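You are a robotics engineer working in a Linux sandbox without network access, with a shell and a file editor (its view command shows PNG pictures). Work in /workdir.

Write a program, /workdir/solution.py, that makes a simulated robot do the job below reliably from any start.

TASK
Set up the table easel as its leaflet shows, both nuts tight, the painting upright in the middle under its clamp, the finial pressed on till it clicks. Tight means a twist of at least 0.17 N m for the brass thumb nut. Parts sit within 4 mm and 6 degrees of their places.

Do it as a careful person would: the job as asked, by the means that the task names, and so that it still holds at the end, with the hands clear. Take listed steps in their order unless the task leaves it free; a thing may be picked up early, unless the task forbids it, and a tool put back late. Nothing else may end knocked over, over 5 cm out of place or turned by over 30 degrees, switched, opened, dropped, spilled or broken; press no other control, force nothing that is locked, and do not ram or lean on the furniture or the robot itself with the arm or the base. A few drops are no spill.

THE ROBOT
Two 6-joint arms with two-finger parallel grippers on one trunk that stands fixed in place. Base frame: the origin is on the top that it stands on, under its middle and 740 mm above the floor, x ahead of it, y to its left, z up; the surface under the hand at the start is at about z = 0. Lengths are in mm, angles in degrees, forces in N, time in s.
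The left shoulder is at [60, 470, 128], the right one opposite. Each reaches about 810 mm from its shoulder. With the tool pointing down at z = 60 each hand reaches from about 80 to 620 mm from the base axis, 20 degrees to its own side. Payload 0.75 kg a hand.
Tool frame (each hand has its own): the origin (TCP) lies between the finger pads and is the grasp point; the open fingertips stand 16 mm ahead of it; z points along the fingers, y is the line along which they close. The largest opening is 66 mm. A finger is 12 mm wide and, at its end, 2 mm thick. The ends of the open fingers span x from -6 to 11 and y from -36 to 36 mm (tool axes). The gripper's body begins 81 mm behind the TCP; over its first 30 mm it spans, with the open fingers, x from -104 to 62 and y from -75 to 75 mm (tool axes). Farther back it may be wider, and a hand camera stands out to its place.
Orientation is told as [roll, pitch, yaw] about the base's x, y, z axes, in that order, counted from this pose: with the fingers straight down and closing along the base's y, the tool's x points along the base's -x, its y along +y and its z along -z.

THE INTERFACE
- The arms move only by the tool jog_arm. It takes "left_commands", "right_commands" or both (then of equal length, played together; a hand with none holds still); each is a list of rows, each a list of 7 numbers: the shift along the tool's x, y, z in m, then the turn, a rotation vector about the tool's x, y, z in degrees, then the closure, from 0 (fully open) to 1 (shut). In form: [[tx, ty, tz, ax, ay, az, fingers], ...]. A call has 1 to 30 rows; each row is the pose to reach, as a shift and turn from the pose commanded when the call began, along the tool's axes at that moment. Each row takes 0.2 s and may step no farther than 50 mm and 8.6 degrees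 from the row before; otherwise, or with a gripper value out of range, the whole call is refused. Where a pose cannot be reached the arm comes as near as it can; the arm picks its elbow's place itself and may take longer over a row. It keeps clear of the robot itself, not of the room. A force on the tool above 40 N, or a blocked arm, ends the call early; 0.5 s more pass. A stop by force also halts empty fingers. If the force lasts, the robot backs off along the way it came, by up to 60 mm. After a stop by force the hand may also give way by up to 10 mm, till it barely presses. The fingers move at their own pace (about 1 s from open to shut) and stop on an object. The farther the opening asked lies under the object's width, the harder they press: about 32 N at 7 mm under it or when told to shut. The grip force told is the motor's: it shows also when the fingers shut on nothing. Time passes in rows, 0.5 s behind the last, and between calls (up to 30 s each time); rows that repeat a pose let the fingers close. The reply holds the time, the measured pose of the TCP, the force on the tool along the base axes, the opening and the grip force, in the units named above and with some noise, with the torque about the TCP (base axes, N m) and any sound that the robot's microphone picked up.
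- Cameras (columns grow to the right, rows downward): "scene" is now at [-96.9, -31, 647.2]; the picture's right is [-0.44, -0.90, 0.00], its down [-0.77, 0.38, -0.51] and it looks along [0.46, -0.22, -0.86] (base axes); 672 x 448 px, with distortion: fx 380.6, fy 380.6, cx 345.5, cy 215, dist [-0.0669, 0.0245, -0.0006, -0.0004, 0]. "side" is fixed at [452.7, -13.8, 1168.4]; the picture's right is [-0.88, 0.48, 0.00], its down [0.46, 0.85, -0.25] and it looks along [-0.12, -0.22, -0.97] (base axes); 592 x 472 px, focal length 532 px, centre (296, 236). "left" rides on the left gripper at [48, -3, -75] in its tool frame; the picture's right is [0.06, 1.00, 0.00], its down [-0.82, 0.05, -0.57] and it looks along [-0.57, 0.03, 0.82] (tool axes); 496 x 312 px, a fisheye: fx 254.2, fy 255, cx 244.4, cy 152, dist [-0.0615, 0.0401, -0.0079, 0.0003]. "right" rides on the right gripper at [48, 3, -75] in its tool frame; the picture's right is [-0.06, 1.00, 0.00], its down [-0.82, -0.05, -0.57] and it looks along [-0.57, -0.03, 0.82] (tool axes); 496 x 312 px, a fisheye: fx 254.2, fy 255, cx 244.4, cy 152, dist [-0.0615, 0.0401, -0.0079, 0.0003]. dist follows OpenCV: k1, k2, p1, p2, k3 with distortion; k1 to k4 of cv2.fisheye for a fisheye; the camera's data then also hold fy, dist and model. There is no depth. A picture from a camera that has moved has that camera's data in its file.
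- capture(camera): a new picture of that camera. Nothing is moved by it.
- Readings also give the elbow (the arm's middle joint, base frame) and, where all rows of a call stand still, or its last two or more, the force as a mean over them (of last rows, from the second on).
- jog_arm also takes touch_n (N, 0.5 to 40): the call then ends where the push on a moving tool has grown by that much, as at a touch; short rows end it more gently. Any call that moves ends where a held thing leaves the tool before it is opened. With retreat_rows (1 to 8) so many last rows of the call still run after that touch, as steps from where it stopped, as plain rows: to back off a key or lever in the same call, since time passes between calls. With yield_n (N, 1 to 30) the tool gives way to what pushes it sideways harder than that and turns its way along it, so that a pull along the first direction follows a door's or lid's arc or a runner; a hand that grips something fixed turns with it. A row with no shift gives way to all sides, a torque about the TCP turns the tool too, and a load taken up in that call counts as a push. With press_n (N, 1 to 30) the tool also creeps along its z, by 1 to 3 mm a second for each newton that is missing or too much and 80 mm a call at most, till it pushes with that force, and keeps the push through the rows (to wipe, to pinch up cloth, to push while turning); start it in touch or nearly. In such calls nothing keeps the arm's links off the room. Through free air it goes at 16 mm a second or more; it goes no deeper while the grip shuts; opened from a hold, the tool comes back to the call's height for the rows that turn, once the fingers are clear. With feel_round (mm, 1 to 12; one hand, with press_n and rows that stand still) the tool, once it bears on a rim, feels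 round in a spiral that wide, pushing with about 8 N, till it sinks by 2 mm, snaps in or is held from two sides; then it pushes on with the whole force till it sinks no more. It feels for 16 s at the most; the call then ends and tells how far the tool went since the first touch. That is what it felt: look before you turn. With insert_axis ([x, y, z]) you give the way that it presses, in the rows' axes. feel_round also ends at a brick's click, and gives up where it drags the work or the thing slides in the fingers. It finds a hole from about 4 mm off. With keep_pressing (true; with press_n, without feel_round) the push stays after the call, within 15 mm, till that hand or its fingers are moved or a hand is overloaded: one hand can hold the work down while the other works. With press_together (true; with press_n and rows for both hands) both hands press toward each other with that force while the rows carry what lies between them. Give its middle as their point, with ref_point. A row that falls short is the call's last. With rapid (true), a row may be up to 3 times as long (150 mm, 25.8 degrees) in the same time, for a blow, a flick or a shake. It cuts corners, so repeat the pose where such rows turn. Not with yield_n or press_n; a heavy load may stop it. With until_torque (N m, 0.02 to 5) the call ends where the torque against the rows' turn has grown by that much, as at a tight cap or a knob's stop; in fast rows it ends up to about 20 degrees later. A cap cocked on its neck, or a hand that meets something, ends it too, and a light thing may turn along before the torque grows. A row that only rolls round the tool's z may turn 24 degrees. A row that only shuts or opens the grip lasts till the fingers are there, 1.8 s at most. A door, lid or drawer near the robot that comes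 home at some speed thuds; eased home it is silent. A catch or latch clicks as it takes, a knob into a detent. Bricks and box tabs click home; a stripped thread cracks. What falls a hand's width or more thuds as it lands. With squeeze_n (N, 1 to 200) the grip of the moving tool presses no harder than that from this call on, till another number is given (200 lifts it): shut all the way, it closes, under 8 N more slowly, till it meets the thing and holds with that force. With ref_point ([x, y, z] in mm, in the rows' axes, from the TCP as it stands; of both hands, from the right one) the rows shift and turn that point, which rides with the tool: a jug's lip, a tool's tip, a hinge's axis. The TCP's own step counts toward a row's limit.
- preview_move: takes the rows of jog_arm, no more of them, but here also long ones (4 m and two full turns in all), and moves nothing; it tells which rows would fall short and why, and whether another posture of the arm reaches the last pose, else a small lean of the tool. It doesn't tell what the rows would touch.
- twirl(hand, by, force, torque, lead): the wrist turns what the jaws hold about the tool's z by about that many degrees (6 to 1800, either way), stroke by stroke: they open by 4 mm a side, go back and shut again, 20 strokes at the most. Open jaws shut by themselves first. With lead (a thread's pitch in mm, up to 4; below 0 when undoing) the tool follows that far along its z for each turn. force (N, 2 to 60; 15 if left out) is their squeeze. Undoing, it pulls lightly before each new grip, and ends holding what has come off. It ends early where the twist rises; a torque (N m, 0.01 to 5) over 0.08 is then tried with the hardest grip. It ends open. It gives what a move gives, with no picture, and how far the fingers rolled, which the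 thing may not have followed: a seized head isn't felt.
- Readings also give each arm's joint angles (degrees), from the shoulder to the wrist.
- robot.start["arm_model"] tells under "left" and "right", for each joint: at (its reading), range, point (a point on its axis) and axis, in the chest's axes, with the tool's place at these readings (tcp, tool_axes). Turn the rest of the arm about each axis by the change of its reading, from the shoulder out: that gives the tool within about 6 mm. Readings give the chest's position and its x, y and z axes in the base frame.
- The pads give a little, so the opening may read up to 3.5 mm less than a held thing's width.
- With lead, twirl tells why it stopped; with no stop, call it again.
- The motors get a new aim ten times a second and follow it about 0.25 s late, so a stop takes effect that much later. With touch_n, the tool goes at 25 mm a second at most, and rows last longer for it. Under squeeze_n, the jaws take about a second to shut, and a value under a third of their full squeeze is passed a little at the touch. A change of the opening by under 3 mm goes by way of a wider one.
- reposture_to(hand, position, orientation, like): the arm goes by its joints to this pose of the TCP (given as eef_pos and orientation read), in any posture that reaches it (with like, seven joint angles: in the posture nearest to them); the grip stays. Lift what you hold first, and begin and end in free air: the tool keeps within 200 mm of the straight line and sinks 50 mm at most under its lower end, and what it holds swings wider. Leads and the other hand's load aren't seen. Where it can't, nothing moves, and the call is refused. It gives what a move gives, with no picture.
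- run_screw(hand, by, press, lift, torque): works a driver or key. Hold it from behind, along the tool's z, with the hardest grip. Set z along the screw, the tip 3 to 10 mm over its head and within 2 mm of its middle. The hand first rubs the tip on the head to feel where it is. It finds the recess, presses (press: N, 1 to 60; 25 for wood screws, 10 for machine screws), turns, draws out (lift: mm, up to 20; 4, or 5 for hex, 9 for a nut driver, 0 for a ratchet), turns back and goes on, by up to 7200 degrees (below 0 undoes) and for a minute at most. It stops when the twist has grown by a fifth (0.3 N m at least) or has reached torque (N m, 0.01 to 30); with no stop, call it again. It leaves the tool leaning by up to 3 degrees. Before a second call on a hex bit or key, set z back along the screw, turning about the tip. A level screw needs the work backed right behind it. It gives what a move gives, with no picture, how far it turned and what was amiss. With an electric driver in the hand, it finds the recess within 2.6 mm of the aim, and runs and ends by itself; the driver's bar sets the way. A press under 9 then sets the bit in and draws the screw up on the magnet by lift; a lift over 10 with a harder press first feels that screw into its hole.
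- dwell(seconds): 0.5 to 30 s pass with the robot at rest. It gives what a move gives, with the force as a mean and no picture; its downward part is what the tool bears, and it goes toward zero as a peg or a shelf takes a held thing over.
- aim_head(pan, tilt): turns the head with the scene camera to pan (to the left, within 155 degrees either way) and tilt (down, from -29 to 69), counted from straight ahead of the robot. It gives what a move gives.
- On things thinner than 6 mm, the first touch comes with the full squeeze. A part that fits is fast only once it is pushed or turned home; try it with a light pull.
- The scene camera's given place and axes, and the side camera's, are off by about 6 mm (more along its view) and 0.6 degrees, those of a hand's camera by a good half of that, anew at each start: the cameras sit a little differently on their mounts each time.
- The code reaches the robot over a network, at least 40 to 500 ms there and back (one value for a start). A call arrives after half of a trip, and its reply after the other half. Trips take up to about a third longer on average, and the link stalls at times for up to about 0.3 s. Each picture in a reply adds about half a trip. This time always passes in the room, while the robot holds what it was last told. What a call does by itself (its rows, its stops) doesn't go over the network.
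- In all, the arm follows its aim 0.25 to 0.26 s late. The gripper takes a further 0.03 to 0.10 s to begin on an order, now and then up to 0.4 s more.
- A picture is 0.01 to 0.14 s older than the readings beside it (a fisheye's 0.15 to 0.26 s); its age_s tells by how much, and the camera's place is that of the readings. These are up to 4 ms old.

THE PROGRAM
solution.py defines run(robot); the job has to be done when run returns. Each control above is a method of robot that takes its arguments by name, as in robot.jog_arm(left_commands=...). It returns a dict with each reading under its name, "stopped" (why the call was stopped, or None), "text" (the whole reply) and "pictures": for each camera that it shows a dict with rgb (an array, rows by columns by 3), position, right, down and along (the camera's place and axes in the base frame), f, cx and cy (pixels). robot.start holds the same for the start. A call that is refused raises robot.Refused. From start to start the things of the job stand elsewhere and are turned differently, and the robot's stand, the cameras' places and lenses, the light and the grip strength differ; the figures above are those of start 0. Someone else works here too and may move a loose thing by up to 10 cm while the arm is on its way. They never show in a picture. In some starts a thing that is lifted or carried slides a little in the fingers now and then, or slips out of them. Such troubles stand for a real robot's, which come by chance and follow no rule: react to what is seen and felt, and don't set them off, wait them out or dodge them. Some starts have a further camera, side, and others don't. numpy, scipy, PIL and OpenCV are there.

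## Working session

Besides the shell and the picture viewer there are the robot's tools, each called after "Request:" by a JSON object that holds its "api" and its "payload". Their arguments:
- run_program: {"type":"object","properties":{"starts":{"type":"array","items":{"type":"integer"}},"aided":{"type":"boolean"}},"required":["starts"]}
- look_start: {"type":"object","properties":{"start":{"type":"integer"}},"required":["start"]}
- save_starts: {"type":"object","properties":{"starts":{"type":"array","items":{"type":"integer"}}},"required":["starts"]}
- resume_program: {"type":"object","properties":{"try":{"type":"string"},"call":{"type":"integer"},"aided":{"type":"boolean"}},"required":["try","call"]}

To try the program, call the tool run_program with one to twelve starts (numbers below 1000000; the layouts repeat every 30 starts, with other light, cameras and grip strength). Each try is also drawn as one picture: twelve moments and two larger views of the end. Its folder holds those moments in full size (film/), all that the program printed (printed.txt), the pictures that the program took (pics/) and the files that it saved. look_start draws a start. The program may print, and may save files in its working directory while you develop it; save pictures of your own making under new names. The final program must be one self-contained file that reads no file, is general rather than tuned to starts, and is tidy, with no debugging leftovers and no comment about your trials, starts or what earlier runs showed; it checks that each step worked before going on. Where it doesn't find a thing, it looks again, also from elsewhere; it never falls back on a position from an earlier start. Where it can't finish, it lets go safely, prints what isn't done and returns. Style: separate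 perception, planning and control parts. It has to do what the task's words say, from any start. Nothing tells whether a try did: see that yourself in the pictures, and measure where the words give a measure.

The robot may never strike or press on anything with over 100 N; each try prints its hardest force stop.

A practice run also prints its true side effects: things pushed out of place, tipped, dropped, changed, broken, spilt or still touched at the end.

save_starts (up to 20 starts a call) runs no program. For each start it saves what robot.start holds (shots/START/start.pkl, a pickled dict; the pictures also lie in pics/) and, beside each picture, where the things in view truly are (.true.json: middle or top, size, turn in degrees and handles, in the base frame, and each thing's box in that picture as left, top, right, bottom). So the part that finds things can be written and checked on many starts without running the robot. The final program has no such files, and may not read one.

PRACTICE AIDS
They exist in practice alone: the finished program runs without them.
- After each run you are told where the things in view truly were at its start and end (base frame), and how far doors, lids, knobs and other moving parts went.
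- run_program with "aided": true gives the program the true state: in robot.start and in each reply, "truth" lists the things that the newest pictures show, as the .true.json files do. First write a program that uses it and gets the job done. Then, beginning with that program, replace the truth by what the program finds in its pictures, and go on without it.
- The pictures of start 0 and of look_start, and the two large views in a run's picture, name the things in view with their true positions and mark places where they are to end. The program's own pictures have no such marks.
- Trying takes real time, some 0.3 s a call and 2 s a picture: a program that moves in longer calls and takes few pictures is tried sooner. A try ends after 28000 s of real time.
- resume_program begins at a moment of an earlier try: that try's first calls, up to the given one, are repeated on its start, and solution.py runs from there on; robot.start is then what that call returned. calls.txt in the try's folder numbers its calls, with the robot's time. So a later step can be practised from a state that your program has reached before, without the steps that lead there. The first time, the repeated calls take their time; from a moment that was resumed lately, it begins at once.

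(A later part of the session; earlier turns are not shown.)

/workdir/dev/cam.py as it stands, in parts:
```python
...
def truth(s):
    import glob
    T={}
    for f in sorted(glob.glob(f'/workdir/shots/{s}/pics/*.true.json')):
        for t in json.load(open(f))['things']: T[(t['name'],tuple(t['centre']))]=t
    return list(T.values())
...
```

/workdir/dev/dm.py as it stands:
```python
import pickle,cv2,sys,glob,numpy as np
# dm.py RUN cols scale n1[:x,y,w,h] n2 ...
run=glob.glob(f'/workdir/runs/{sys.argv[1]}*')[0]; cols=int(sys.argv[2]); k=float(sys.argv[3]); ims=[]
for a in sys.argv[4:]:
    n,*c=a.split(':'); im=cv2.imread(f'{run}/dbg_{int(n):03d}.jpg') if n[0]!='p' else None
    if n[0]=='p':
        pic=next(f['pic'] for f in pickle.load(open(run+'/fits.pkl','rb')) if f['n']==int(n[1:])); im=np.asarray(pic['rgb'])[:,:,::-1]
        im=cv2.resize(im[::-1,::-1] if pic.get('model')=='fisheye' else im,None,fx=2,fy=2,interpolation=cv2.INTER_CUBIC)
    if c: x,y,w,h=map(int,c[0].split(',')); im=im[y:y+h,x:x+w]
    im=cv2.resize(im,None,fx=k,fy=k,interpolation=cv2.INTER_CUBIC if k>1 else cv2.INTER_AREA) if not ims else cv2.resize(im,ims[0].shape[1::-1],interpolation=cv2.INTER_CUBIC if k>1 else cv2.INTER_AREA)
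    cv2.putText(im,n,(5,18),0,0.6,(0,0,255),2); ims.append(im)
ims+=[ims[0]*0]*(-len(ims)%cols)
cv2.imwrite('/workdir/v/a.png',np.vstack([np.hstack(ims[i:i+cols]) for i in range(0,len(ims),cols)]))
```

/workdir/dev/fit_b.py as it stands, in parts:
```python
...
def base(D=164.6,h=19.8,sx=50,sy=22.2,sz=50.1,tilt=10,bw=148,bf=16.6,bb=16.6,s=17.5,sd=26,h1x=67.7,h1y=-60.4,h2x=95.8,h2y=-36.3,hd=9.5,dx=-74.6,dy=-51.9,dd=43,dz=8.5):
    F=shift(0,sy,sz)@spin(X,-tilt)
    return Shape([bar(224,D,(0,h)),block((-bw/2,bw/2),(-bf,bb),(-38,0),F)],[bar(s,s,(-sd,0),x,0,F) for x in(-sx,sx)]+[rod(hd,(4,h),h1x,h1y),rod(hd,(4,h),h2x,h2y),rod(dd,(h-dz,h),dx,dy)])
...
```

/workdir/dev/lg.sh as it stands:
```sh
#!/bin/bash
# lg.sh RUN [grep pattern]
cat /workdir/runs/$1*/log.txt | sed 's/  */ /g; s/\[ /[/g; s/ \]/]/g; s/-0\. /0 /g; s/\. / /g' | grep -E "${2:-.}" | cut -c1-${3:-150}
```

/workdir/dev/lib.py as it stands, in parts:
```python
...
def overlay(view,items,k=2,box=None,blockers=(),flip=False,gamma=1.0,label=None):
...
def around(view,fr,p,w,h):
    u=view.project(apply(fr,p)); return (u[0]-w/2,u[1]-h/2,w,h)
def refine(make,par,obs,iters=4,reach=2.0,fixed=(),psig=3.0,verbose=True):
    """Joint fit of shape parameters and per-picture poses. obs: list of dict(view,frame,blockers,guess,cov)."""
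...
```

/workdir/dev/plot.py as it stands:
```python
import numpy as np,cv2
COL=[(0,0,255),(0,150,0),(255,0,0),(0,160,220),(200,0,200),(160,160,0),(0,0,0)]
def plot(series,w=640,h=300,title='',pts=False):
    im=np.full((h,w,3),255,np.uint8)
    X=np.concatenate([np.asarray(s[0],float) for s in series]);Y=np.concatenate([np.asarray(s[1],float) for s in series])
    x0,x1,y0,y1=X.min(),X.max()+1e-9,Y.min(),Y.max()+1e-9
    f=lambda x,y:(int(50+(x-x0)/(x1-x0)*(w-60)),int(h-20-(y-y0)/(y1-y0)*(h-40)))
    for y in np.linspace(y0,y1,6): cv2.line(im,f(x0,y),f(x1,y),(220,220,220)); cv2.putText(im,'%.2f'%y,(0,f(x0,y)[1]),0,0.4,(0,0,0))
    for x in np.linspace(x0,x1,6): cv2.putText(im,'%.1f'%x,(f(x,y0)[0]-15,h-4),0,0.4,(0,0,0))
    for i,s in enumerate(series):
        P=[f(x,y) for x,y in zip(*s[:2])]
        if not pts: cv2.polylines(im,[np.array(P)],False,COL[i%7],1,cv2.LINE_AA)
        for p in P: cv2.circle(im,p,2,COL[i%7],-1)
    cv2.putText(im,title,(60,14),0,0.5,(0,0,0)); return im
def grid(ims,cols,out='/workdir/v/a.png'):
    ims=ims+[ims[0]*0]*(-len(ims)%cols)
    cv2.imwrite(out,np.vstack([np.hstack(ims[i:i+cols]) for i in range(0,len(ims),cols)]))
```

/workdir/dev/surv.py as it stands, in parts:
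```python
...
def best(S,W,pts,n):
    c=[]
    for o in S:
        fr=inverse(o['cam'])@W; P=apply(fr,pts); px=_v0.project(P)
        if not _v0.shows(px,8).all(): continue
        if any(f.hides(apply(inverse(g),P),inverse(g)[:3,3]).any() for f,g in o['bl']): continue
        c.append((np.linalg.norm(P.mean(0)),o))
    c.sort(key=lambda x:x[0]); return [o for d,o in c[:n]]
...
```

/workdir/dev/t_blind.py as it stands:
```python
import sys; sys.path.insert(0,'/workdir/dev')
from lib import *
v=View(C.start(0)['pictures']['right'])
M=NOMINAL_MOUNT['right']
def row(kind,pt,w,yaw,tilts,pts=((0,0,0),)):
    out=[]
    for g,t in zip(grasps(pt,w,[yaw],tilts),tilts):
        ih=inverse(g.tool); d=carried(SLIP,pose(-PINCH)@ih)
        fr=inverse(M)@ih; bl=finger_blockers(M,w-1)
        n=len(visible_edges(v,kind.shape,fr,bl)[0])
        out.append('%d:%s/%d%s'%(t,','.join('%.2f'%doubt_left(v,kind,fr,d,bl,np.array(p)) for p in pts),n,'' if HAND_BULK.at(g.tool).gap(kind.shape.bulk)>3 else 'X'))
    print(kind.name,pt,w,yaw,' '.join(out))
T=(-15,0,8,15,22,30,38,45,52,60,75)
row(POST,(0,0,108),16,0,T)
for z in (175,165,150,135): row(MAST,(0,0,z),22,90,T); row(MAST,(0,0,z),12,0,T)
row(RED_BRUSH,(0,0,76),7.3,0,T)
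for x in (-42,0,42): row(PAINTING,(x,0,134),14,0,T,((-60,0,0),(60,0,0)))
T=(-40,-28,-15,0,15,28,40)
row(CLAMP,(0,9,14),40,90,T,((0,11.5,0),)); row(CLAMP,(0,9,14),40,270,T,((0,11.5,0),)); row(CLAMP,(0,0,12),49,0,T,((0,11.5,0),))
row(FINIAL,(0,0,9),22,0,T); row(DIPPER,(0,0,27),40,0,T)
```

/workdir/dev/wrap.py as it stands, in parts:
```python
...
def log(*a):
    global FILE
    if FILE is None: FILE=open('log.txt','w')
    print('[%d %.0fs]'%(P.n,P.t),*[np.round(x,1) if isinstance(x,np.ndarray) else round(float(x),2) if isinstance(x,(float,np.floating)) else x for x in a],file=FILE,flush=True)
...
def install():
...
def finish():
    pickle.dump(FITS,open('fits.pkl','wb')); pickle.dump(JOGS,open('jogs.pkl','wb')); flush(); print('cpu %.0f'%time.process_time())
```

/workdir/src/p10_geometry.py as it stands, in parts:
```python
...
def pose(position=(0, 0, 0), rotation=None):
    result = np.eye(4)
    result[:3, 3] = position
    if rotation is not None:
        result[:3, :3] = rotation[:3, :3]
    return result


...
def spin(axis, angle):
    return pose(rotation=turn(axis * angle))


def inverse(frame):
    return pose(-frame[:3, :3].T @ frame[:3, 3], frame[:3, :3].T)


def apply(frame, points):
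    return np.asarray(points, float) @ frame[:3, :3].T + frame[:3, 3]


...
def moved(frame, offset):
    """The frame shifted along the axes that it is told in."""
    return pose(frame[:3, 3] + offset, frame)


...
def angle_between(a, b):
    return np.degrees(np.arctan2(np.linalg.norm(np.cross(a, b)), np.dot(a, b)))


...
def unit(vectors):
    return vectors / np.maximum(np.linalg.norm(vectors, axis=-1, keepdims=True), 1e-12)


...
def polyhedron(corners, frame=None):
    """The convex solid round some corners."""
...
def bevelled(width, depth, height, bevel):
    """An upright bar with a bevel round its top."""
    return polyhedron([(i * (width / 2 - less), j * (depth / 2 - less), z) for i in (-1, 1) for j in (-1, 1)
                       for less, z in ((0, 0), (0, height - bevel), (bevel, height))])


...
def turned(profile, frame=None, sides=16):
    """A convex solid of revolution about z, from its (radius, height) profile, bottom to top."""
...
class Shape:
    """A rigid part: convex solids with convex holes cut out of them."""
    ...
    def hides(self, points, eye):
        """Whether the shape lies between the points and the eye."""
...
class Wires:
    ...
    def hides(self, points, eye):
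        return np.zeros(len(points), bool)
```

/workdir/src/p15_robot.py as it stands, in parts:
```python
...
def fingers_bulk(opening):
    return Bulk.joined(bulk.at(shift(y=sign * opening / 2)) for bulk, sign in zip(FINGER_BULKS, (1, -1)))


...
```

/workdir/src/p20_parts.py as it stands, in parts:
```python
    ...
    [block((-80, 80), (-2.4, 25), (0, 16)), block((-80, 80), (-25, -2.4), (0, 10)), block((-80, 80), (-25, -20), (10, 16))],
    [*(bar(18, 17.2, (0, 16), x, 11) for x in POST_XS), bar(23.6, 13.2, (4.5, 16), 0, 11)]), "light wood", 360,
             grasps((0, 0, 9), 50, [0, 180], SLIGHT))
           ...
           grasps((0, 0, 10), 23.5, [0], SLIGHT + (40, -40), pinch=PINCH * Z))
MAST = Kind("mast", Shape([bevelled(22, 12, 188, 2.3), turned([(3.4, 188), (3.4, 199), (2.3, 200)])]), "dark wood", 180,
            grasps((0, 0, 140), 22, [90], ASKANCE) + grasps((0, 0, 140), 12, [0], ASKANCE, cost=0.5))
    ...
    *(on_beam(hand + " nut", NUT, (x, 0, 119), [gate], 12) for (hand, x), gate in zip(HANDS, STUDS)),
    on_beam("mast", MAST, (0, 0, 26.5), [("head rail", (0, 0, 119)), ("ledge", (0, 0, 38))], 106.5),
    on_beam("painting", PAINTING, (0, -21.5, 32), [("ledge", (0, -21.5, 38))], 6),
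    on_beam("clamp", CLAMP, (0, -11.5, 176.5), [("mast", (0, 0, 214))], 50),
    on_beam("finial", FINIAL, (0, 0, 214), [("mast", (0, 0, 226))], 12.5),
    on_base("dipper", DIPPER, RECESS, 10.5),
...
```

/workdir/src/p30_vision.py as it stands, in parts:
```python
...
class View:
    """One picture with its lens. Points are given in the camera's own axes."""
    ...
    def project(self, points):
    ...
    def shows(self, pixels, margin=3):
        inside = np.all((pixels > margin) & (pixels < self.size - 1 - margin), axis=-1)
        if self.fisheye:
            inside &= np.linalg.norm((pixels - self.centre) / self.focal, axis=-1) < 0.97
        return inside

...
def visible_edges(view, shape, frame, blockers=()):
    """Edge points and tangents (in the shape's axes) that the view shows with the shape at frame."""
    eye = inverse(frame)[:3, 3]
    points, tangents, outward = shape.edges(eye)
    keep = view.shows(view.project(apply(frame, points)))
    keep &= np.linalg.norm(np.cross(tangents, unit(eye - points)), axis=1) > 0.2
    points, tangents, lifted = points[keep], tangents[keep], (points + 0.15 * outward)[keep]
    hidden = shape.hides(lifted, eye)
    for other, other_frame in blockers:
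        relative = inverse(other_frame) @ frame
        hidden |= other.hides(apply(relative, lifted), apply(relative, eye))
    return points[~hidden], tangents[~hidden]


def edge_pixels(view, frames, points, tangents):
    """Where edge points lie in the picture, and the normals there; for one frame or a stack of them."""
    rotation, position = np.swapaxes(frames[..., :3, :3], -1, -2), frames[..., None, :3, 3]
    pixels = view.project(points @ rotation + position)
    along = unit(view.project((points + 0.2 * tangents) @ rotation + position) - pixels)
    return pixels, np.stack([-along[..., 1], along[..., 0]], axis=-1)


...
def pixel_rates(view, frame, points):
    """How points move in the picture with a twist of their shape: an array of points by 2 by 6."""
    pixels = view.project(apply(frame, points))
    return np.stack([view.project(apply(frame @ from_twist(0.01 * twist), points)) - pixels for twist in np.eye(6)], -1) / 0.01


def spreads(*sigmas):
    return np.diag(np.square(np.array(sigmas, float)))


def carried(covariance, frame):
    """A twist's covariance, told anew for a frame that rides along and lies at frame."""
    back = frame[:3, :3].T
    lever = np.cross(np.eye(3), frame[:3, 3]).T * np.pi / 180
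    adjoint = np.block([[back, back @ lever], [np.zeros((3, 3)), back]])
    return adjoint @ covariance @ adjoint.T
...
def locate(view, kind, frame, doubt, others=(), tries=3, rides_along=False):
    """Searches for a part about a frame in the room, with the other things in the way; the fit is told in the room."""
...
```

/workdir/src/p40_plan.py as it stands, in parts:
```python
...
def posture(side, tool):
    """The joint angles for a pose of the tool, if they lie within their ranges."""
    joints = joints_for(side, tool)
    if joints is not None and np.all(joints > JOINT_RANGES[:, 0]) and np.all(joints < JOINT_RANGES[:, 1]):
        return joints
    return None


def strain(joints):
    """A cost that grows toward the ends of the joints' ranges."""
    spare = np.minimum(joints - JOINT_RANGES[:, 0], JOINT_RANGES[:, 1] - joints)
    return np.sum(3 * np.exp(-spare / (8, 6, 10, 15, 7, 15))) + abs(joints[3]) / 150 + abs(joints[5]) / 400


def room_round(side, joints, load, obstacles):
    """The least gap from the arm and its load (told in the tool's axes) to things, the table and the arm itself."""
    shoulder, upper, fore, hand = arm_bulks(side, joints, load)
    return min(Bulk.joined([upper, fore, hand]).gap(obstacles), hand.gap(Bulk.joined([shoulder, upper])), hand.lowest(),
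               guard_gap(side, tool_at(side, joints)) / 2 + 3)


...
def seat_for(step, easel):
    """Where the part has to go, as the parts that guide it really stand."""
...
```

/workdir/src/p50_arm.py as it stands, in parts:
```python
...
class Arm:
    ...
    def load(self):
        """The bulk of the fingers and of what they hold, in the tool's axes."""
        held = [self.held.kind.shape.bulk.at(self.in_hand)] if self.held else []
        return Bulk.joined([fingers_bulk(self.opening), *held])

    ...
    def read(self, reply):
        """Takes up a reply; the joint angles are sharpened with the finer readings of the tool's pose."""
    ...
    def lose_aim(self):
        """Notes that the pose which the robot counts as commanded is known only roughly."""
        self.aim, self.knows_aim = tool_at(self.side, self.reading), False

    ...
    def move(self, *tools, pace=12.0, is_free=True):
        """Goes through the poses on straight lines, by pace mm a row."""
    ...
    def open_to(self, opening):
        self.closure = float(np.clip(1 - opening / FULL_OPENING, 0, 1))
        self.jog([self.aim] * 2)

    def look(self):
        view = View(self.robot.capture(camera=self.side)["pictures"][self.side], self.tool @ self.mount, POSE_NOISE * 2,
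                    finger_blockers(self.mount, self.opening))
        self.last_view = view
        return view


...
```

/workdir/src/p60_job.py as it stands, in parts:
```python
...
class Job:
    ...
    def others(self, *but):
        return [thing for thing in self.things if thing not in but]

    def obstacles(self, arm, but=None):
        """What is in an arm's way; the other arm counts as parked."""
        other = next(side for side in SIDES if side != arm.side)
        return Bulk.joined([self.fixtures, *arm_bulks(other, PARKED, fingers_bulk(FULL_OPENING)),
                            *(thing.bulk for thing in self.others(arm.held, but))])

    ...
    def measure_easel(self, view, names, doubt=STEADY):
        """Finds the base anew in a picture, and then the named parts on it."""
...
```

View /workdir/runs/026_start2/film.png

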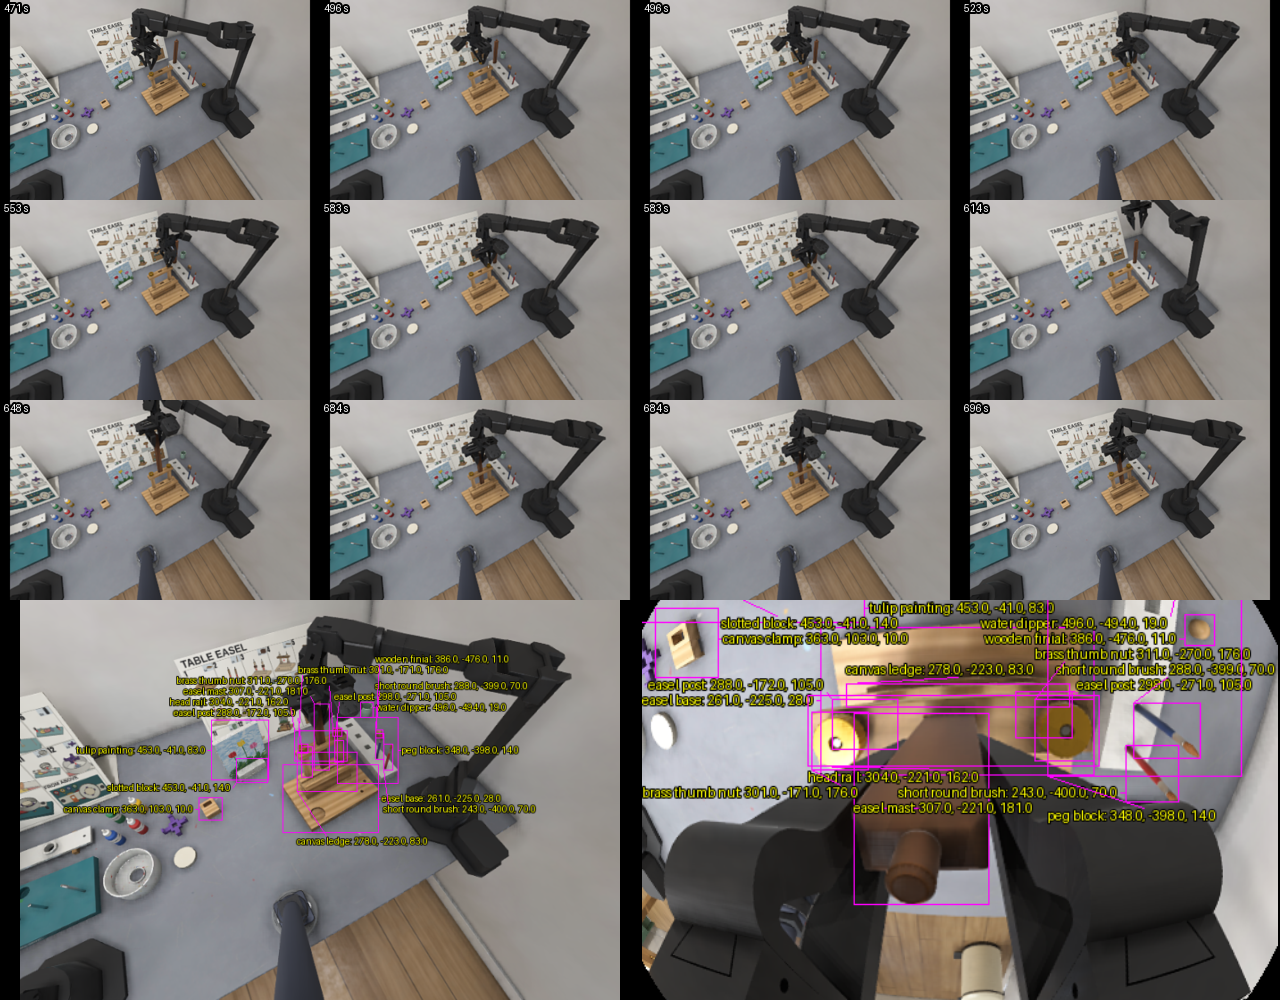

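```bash
cd /workdir && python3 dev/dm.py 026 2 0.8 391 400 412 436; ls runs/026_start2/film
```

```text
00_471s.png
01_496s.png
02_496s.png
03_523s.png
04_553s.png
05_583s.png
06_583s.png
07_614s.png
08_648s.png
09_684s.png
10_684s.png
11_696s.png
```

View /workdir/v/a.png

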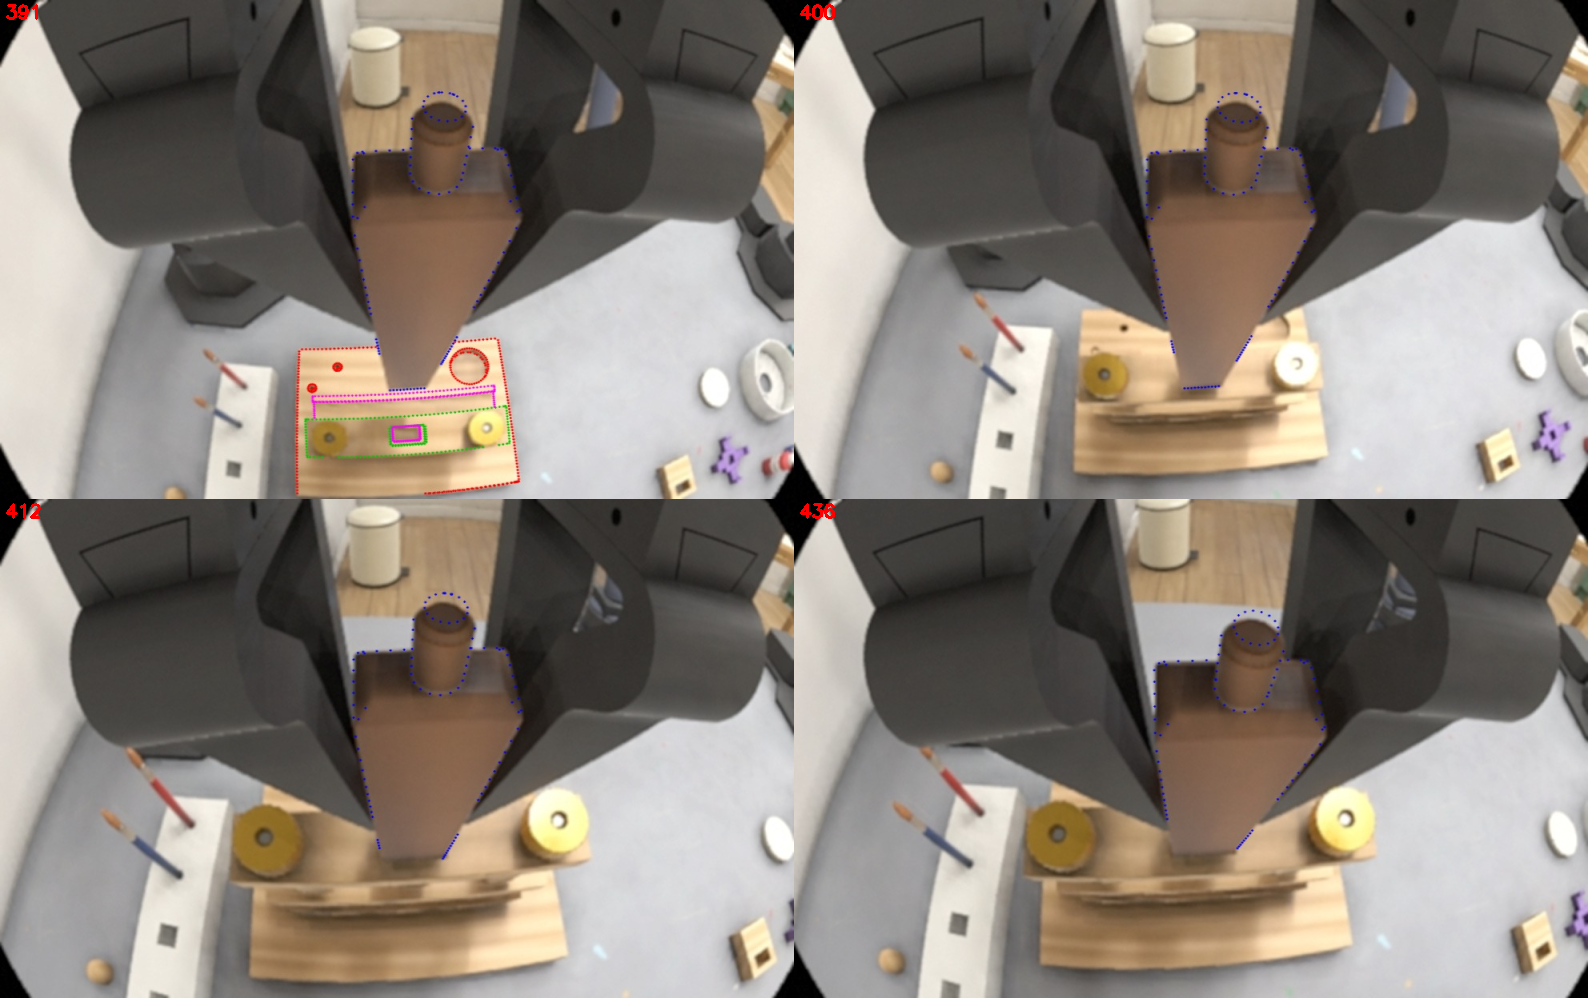

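```bash
cd /workdir && cat > dev/rf.py <<'E'
import sys; sys.path.insert(0,'/workdir/dev')
from lib import *
import lib as L, glob
KN={k.name:k for k in vars(L).values() if isinstance(k,Kind)}
def obs_from(run,kind,ns=None,cov=None):
    out=[]
    for f in pickle.load(open(glob.glob(f'/workdir/runs/{run}*')[0]+'/fits.pkl','rb')):
        if f['kind']==kind and (ns is None or f['n'] in ns):
            bl=[(FINGERS[a] if isinstance(a,int) else KN[a].shape,b) for a,b in f['blockers']]
            out.append(dict(view=View(f['pic'],f['pose']),frame=f['fit'][0],guess=f['guess'],cov=f['cov'] if cov is None else cov,blockers=bl,n=f['n']))
    return out
E
cat > /tmp/a.py <<'E'
import sys; sys.path.insert(0,'/workdir/dev')
from rf import *
def mk(w,d,h,b,bh,r,top,ch):
    body=polyhedron([(i*(w/2-l),j*(d/2-l),z) for i in(-1,1) for j in(-1,1) for l,z in((0,0),(0,h-bh),(b,h))])
    return Shape([body,turned([(r,h),(r,top-ch),(r-ch,top)])])
o=obs_from('026','mast',(380,383,391,400,412))+obs_from('025','mast',(380,383,390))
p=refine(mk,dict(w=22,d=12,h=190,b=2.3,bh=3,r=3.4,top=200,ch=1.1),o,iters=6,fixed=('top',))
ims=[overlay(x['view'],[(mk(**p),x['frame'])],k=4,blockers=x['blockers'],box=around(x['view'],x['frame'],(0,0,170),130,190),flip=True) for x in o[:4]]
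cv2.imwrite('/workdir/v/a.png',np.hstack(ims)); print([(x['n'],round(x['fit'].share,2)) for x in o])
E
python3 /tmp/a.py
```

```text
w=22.00(0.16)  d=12.02(0.12)  h=189.69(0.17)  b=2.20(0.23)  bh=2.41(0.18)  r=3.52(0.05)  ch=1.02(0.05)
[(380, np.float64(0.71)), (383, np.float64(0.63)), (391, np.float64(0.92)), (400, np.float64(0.86)), (412, np.float64(0.89)), (380, np.float64(0.62)), (383, np.float64(0.64)), (390, np.float64(0.49))]
```

View /workdir/v/a.png

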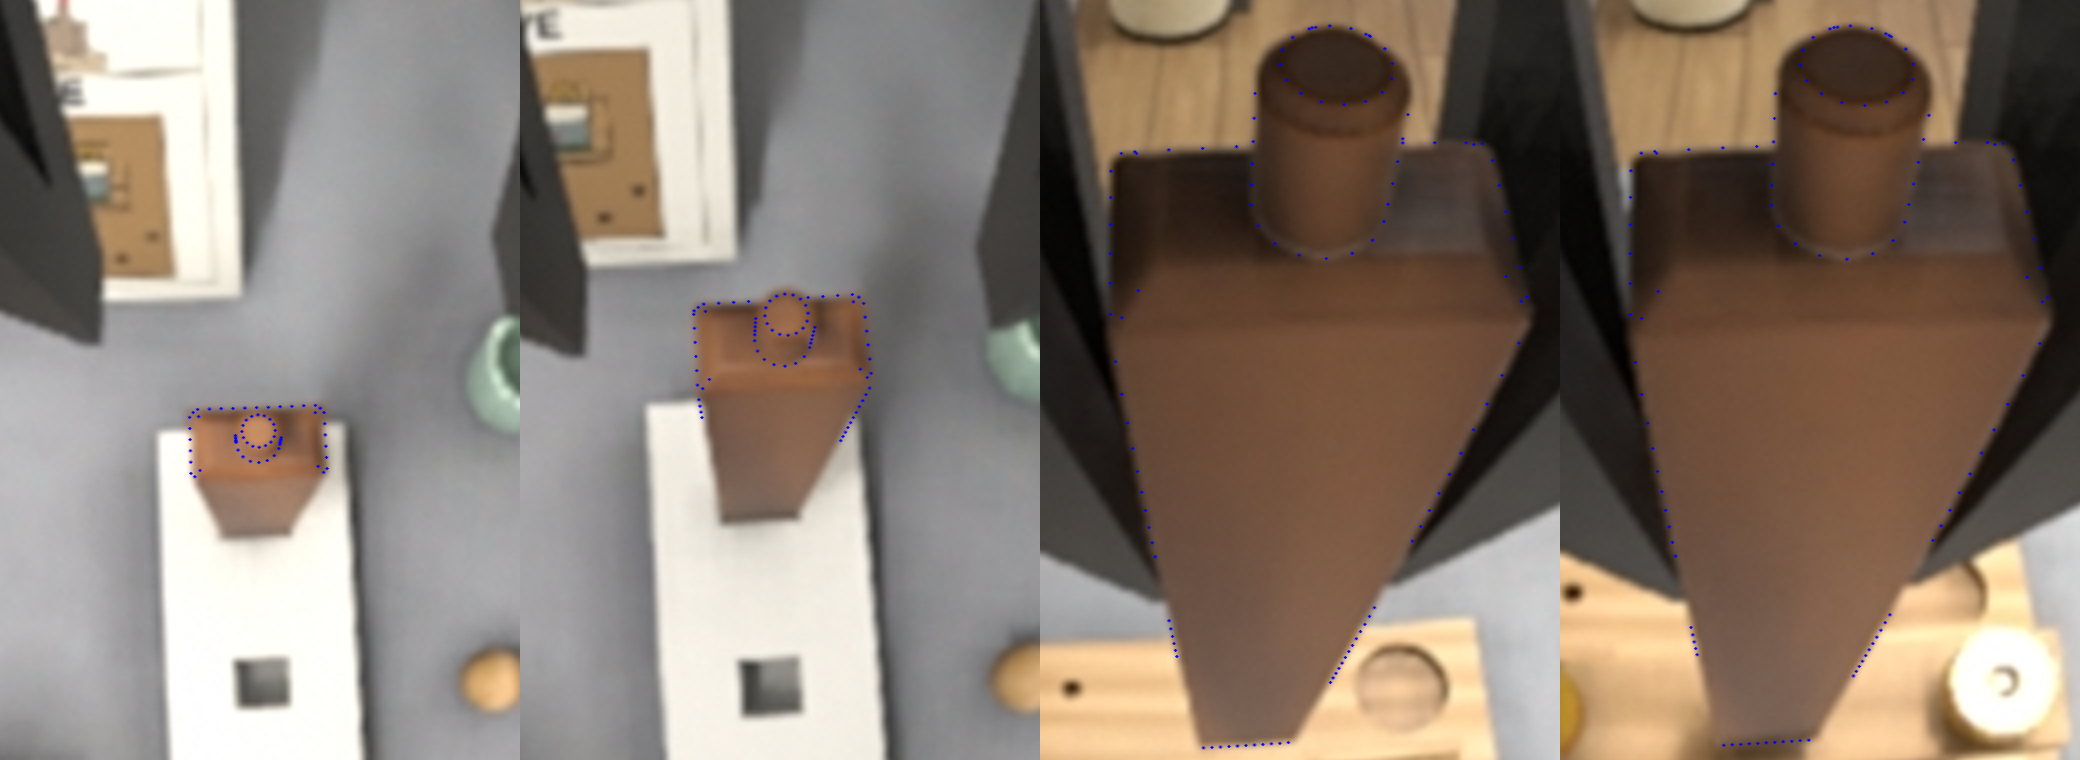

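```bash
cd /workdir && python3 - <<'E'
p='src/p20_parts.py'; s=open(p).read()
s=s.replace("bevelled(22, 12, 188, 2.3), turned([(3.4, 188), (3.4, 199), (2.3, 200)])","bevelled(22, 12, 190, 2.3), turned([(3.5, 190), (3.5, 199), (2.5, 200)])")
s=s.replace("bar(23.6, 13.2, (4.5, 16), 0, 11)","bar(23.6, 13.2, (9, 16), 0, 11)")
s=s.replace('MAST, (0, 0, 26.5), [("head rail", (0, 0, 119)), ("ledge", (0, 0, 38))], 106.5)','MAST, (0, 0, 31), [("head rail", (0, 0, 119)), ("ledge", (0, 0, 38))], 102)')
s=s.replace('[("mast", (0, 0, 214))], 50)','[("mast", (0, 0, 220))], 54.5)')
s=s.replace('FINIAL, (0, 0, 214), [("mast", (0, 0, 226))], 12.5)','FINIAL, (0, 0, 221), [("mast", (0, 0, 230.5))], 10)')
open(p,'w').write(s)
p='src/p30_vision.py'; s=open(p).read()
old=s[s.index("    keep = view.shows(view.project(apply(frame, points)))"):s.index("def edge_pixels")]
new='''    pixels = view.project(apply(frame, points))
    keep = view.shows(pixels) & (np.linalg.norm(np.cross(tangents, unit(eye - points)), axis=1) > 0.06)
    points, tangents, pixels, lifted = points[keep], tangents[keep], pixels[keep], (points + 0.15 * outward)[keep]
    hidden = shape.hides(lifted, eye)
    for other, other_frame in blockers:
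        relative = inverse(other_frame) @ frame
        hidden |= other.hides(apply(relative, lifted), apply(relative, eye))
    _, distinct = np.unique(np.round(pixels[~hidden]) @ (1, 4096), return_index=True)
    distinct = np.flatnonzero(~hidden)[np.sort(distinct)]
    return points[distinct], tangents[distinct]


'''
s=s.replace(old,new)
open(p,'w').write(s)
E
python3 dev/t_blind.py | grep -E "post|150|paint|brush"
```

```text
post (0, 0, 108) 16 0 -15:0.42/175 0:0.40/164 8:0.39/147 15:0.38/125 22:0.66/96 30:0.95/64 38:0.41/122 45:0.38/148 52:0.39/164 60:0.40/176 75:0.44/162
mast (0, 0, 150) 22 90 -15:1.04/146 0:0.41/157 8:0.40/147 15:0.40/135 22:0.85/111 30:2.13/69 38:0.44/132 45:0.39/147 52:0.40/161 60:0.41/166 75:0.43/145
mast (0, 0, 150) 12 0 -15:1.60/147 0:0.54/161 8:0.52/148 15:0.53/131 22:2.07/75 30:2.14/69 38:0.82/107 45:0.50/148 52:0.53/159 60:0.55/164 75:0.56/147
red brush (0, 0, 76) 7.3 0 -15:0.50/128 0:0.49/120 8:0.48/107 15:0.50/88 22:0.60/66 30:0.90/26 38:0.49/87 45:0.47/106 52:0.48/120 60:0.50/112 75:0.56/110
painting (-42, 0, 134) 14 0 -15:0.77,0.81/171 0:0.44,0.49/193 8:0.51,0.56/172 15:4.08,4.09/95 22:4.25,4.26/84 30:4.23,4.24/79 38:4.13,4.14/74 45:3.92,3.93/72 52:3.63,3.65/71 60:3.27,3.28/71X 75:2.76,2.77/73X
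painting (0, 0, 134) 14 0 -15:3.14,3.14/93 0:3.22,3.22/88 8:3.32,3.31/87 15:3.43,3.43/86 22:3.52,3.52/86 30:3.60,3.60/86 38:3.61,3.61/87 45:3.62,3.62/83 52:4.42,4.42/86 60:4.29,4.30/92 75:1.49,1.46/126
painting (42, 0, 134) 14 0 -15:3.40,3.38/61 0:4.40,4.38/57 8:5.03,5.01/55 15:5.37,5.35/55 22:5.64,5.61/55 30:5.80,5.77/56 38:5.86,5.83/56 45:1.31,1.19/94 52:0.61,0.46/135 60:0.56,0.45/162 75:0.50,0.45/205
```

Request:
{"api": "resume_program", "payload": {"try": "025_start2", "call": 377, "aided": true}}

```text
start 2: the program ran to its end; ended at 814 s after 120 calls; force stops 0; side effects: ez clamp is still touched; picture: runs/027_start2/film.png
truly, at the start (base frame, mm): easel base middle [261.0, -224.0, 28.0], turned -84.0 degrees; easel post middle [338.0, -398.0, 84.0], turned -89.0 degrees; square collar middle [351.0, -59.0, 11.0], turned -111.0 degrees; easel post middle [393.0, -397.0, 84.0], turned -89.0 degrees; square collar middle [303.0, -51.0, 11.0], turned -103.0 degrees; canvas ledge middle [162.0, 0.0, 8.0], turned -109.0 degrees; head rail middle [275.0, 50.0, 7.0], turned -83.0 degrees; easel mast middle [448.0, -395.0, 106.0], turned -89.0 degrees; tulip painting middle [453.0, -41.0, 83.0], turned -78.0 degrees; canvas clamp middle [363.0, 103.0, 10.0], turned -79.0 degrees; water dipper middle [496.0, -494.0, 19.0], turned -119.0 degrees; short round brush middle [243.0, -400.0, 70.0], turned -89.0 degrees; short round brush middle [288.0, -399.0, 70.0], turned -89.0 degrees; brass thumb nut middle [216.0, -469.0, 7.0], turned -22.0 degrees; brass thumb nut middle [279.0, -510.0, 7.0], turned 2.0 degrees; wooden finial middle [386.0, -476.0, 11.0], turned 21.0 degrees
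truly, at the end (base frame, mm): easel base middle [261.0, -225.0, 28.0], turned -84.0 degrees; easel post middle [298.0, -271.0, 105.0], turned -85.0 degrees; easel post middle [289.0, -172.0, 105.0], turned -86.0 degrees; canvas ledge middle [279.0, -223.0, 83.0], turned -84.0 degrees; head rail middle [304.0, -221.0, 162.0], turned -84.0 degrees; easel mast middle [306.0, -220.0, 177.0], turned 95.0 degrees; tulip painting middle [283.0, -223.0, 161.0], turned -84.0 degrees; canvas clamp middle [307.0, -221.0, 247.0], turned -85.0 degrees; water dipper middle [496.0, -494.0, 19.0], turned -119.0 degrees; short round brush middle [243.0, -400.0, 70.0], turned -89.0 degrees; short round brush middle [288.0, -399.0, 70.0], turned -89.0 degrees; brass thumb nut middle [311.0, -270.0, 176.0], turned -176.0 degrees; brass thumb nut middle [301.0, -171.0, 176.0], turned 111.0 degrees; wooden finial middle [386.0, -476.0, 11.0], turned 21.0 degrees; peg block middle [348.0, -398.0, 14.0], turned -89.0 degrees; blue dropper bottle middle [383.0, 350.0, 36.0], turned -90.0 degrees
cpu 25
```

```bash
cd /workdir && dev/lg.sh 027 . 160 | grep -v "fit base" | head -90
```

```text
[377 609s] STEP 8 mast
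[377 609s] work [445.4 -400.5 6.] right cost 3.87 tilt 10.0 w 22 
[380 613s] fit mast 0.82/82 [-2.8 2.3 -0.1 0 0 -0.5]
[383 616s] fit mast 0.77/98 [-0.6 0.2 -0.1 0 0 0.1]
[388 626s] picked 20.8 q [10 14 73 1 102 9.]
[391 635s] fit mast 0.88/130 [0.3 0.2 0.1 -0.1 -0.1 0.3]
[391 635s] fit head rail 0.85/149 [0.6 -1.3 -0.2 0.3 -0.3 -0.1]
[391 635s] fit ledge 0.63/132 [0.1 -1.4 0.2 -0.2 0 -0.3]
[392 639s] brought; release 0.0 q [42 8 59 1 114 -142.]
[396 645s] push -4.0 -> [0.3 0.2 -2.5] F [2 1 1.]
[397 647s] push -6.5 -> [-0.4 -0.1 -9.8] F [0 0 -1.]
[398 647s] fit mast 0.85/117 [-0.1 0.1 0 0 0 0.2]
[404 657s] push 24.0 -> [0.1 -0.3 21.1] F [2 1 0.]
[407 662s] push -4.0 -> [-0.3 0.5 -4.4] F [3 2 0.]
[408 663s] push -6.5 -> [-0.7 0.6 -8.1] F [-1 -1 -3.]
[409 663s] fit mast 0.78/80 [-0.4 -0.9 0 -0.3 0.1 0.2]
[410 665s] push -2.5 -> [-0.5 -0.6 -3.7] F [1 0 2.]
[411 665s] fit mast 0.81/83 [-0.2 0.2 0.1 0.1 0.1 0.3]
[414 671s] fit mast 0.68/66 [-0.2 -0.2 -5.7 -0.1 -0.1 -0.4]
[414 671s] SEATED 0.68 66 [-0.2 -0.2 -5.7 -0.1 -0.1 -0.4]
[414 671s] == checkpoint 9
[414 671s] STEP 9 painting
[414 671s] work [454.1 -44.5 8.] right cost 3.28 tilt 62.0 w 14 
[417 684s] fit painting 0.81/172 [-2.7 -1 -0.4 -0.1 0 1.3]
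[420 686s] fit painting 0.74/174 [-0.1 -0.3 0.1 0 0.1 0.3]
[426 696s] picked 13.3 q [24 27 74 64 73 85.]
[428 702s] fit painting 0.82/175 [0.9 0.8 -1.7 0.5 -0.4 0.3]
[428 702s] fit ledge 0.00/0 [0 0 0 0 0 0.]
[429 705s] brought; release 0.0 q [4 -12 124 62 87 81.]
[434 712s] push -4.0 -> [-1 1.4 -2.6] F [0 -1 2.]
[435 713s] push -6.5 -> [0.3 0 -7.9] F [1 0 -0.]
[436 713s] fit painting 0.86/162 [0.9 -0.5 -3 -0.1 -0.8 -0.]
[437 713s] fit painting 0.83/158 [-0.1 0.1 -0.4 0.1 0 -0.]
[440 718s] fit painting 0.93/174 [0.6 -0.6 -5.8 -0.5 -0.8 -0.3]
[440 718s] SEATED 0.93 174 [0.6 -0.6 -5.8 -0.5 -0.8 -0.3]
[440 718s] == checkpoint 10
[440 718s] STEP 10 clamp
[440 718s] work [360.5 106.3 0.] right cost 8.21 tilt 28.0 w 40 
[444 741s] fit clamp 0.76/126 [4.8 2.3 -0.6 0 0 -0.7]
[447 744s] fit clamp 0.70/129 [0.1 -0.7 -0.7 0 0 0.1]
[457 759s] picked 38.8 q [69 65 14 -23 84 -123.]
[459 763s] fit clamp 0.75/125 [0.1 0.5 -1.2 3.4 -0.1 0.4]
[459 763s] fit mast 0.55/38 [-0.1 0 0 0.1 0.1 -0.3]
[460 766s] brought; release 0.0 q [49 -4 79 -9 94 -137.]
[468 775s] push -4.0 -> [0.4 -1.7 -2.9] F [1 1 1.]
[469 777s] push -6.5 -> [0.9 -0.1 -6.3] F [1 1 2.]
[470 777s] fit clamp 0.78/116 [0 -1 -1.1 -3.1 0 -0.3]
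[474 785s] push 0.1 -> [1.7 -0.3 5.4] F [1 1 5.]
[476 786s] fit clamp 0.78/96 [0 -1.1 -0.7 -4 0 0.1]
[477 789s] push -0.02 -> [2.3 0 4.9] F [2 2 5.]
[479 790s] fit clamp 0.75/95 [0 0.9 0.5 3.6 0.1 -0.1]
[480 793s] push 0.51 -> [1.4 -0.8 5.2] F [-2 -1 2.]
[482 794s] fit clamp 0.77/99 [-0.4 -0.6 -0.3 -2.4 0.9 0.2]
[483 797s] push 0.21 -> [1.5 0.2 5.] F [2 3 7.]
[485 798s] fit clamp 0.78/101 [0.1 0.4 0.2 1.8 -0.1 -0.2]
[486 800s] push -0.65 -> [0.8 -0.1 4.6] F [1 1 6.]
[488 802s] fit clamp 0.68/84 [0 -0.6 0.1 -2.4 -0.1 0.1]
[489 804s] push -0.99 -> [1.5 0.4 4.9] F [2 2 6.]
[491 806s] fit clamp 0.73/96 [0 0.7 0.6 3 -0.1 -0.1]
[492 808s] push 0.49 -> [1.6 -0.6 5.5] F [0 -1 1.]
[494 810s] fit clamp 0.71/88 [0 -1 -0.7 -3.7 0 0.1]
[495 812s] push 0.04 -> [1.5 -0.8 4.9] F [2 2 3.]
[497 814s] fit clamp 0.79/100 [-0.2 1 0.7 3.9 0.5 0.1]
[497 814s] Traceback (most recent call last):
 File "/workdir/dev/wrap.py", line 95, in steps
 log('STEP',i,STEPS[i].name); job.mount(STEPS[i]); save(job,i+1)
 ~~~~~~~~~^^^^^^^^^^
 File "/workdir/src/p60_job.py", line 309, in mount
 self.lower(arm, step, release)
 ~~~~~~~~~~^^^^^^^^^^^^^^^^^^^^
 File "/workdir/src/p60_job.py", line 235, in lower
 self.slide(arm, seat_for(step, self.easel) @ shift(*aside), release or -2.5)
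 ~~~~~~~~~~^^^^^^^^^^^^^^^^^^^^^^^^^^^^^^^^^^^^^^^^^^^^^^^^^^^^^^^^^^^^^^^^^^
 File "/workdir/src/p60_job.py", line 225, in slide
 raise Setback("the part binds on its way down")
lib.Setback: the part binds on its way down
```

```bash
cd /workdir && python3 dev/dm.py 027 3 0.62 420 428 436 440 447 459 470 476 479
```

```text
(no output)
```

View /workdir/v/a.png

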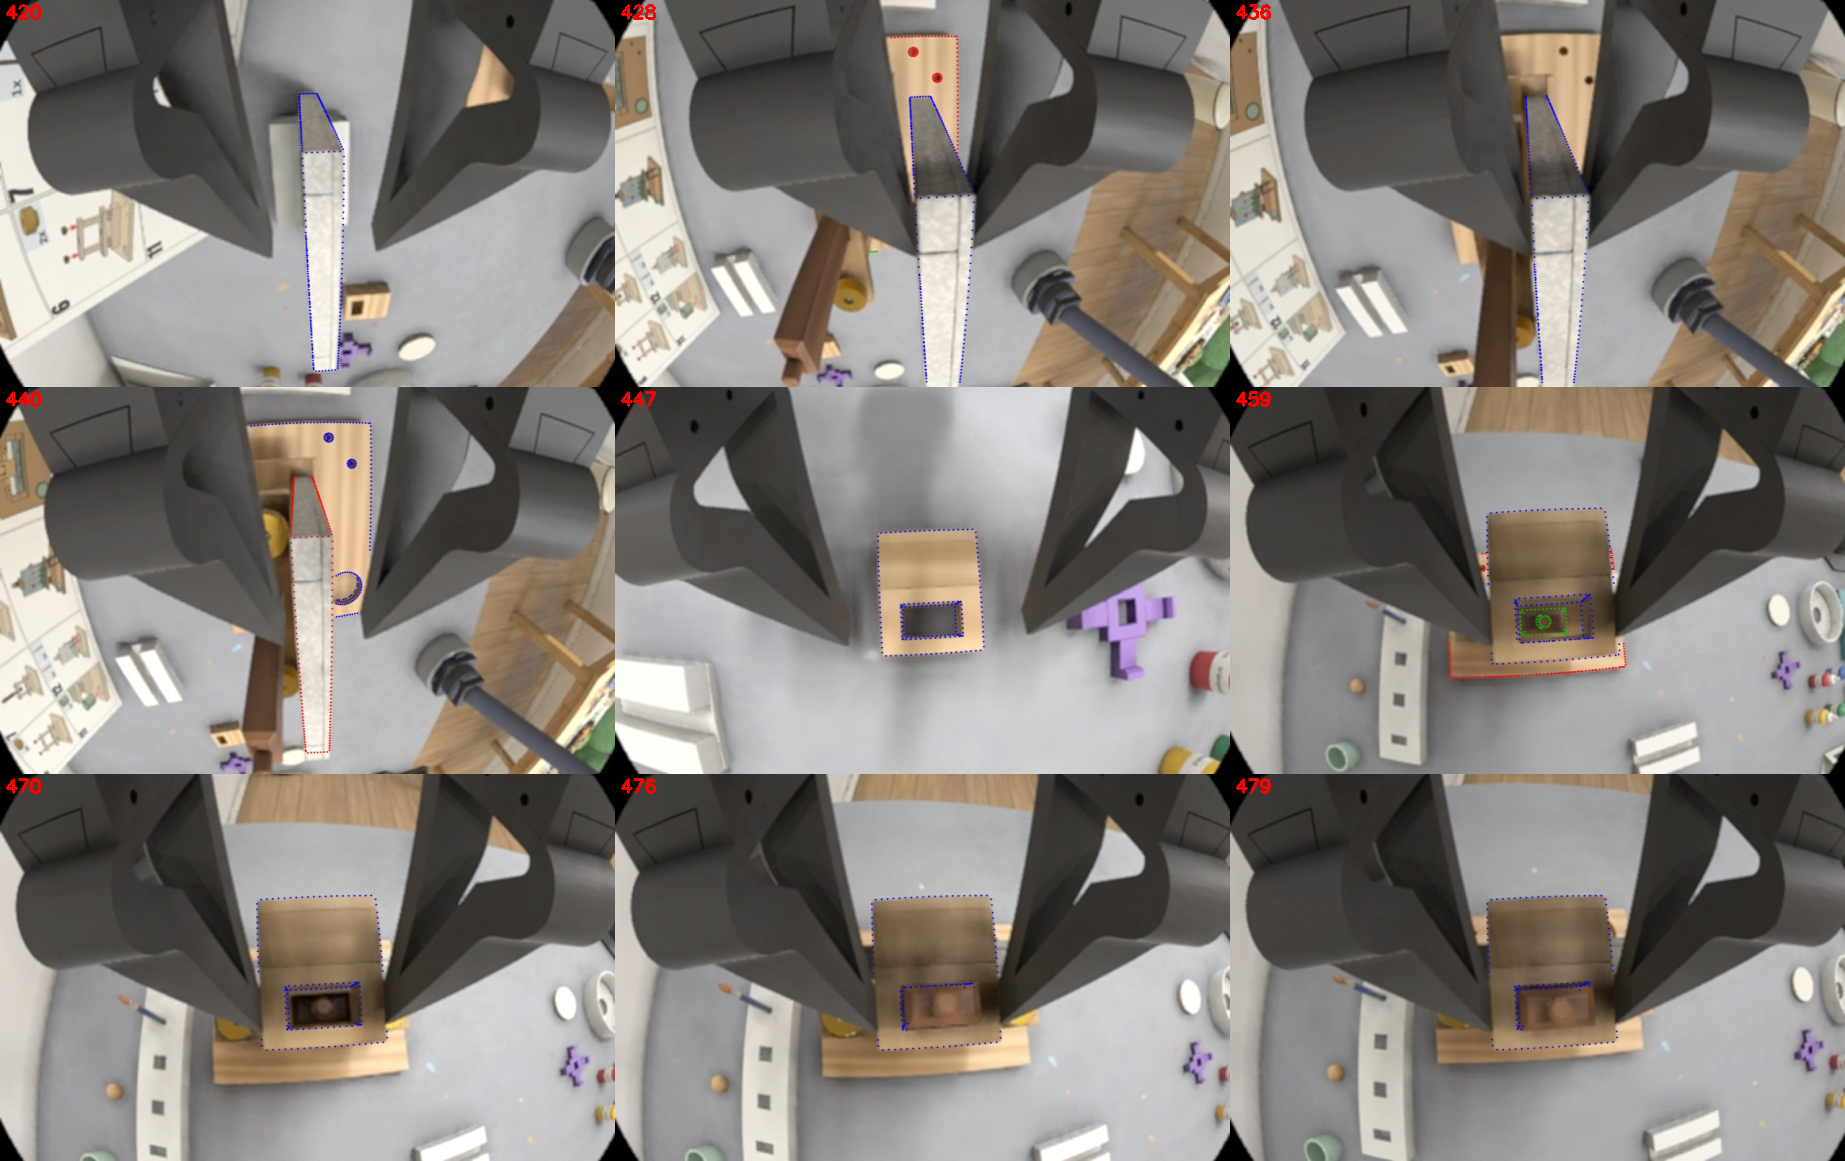

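```bash
cd /workdir && python3 - <<'E'
import json,glob
import sys; sys.path.insert(0,'dev')
import cam as C
for t in C.truth(2):
    if any(k in t['name'] for k in ('paint','clamp','finial','dipper','brush','slotted','peg')): print(t['name'],t['size'])
E
cat > solution.py <<'E'
import sys; sys.path.insert(0,'/workdir/dev')
import wrap as W
from lib import *
def side_views(job,arm,target,want,dist=170):
    obs=job.obstacles(arm); base=job.easel['base'].frame
    sight=np.array([-np.sin(np.radians(14)),0,np.cos(np.radians(14))])
    for w in want:
        w=unit(base[:3,:3]@np.array(w,float)); best=None
        for yaw,roll,tilt in itertools.product(range(0,360,15),(-40,-20,0,20,40),range(-60,100,15)):
            R=(spin(Z,yaw)@spin(X,roll)@POINTING_DOWN@spin(Y,tilt))[:3,:3]
            a=angle_between(R@sight,w)
            if a>35 or best and a>best[0]: continue
            q=posture(arm.side,pose(target-R@(NOMINAL_MOUNT[arm.side][:3,3]+dist*sight),R))
            if q is not None and strain(q)<3 and room_round(arm.side,q,fingers_bulk(66),obs)>20: best=(a,q)
        if best is None: W.log('none for',w); continue
        try: job.go(arm,best[1])
        except Setback as e: W.log(e); continue
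        v=arm.look(); W.log('view',w,best[0]); job.measure_easel(v,[],NUDGED)
        for n in ('ledge','head rail','mast','painting','clamp'):
            th=job.easel[n]; seat=seat_for(th.step,job.easel); f=locate(v,th.kind,seat,STUCK,job.others(th),tries=6)
def run(robot):
    W.install(); job=W.load(robot,'/workdir/runs/027_start2/ck_10.pkl'); W.P.n=497
    arm=job.arms['right']; arm.read(robot.start); arm.lose_aim()
    th=[t for t in job.things if t.kind is CLAMP][0]; st=STEPS[10]; th.step=st; th.frame=seat_for(st,job.easel); job.easel['clamp']=th
    arm.open_to(60); arm.move(moved(arm.tool,th.frame[:3,2]*70))
    arm.closure=0
    side_views(job,arm,apply(th.frame,(0,-8,0)),[(-1,0,-0.35),(-1,0.5,-0.5),(0,1,-0.5),(1,0,-0.6)])
    W.finish()
E
```

```text
tulip painting [130.0, 14.0, 150.0]
canvas clamp [40.0, 49.0, 20.0]
water dipper [40.0, 40.0, 38.0]
short round brush [8.0, 8.0, 128.0]
short round brush [8.0, 8.0, 128.0]
wooden finial [22.0, 22.0, 21.0]
```

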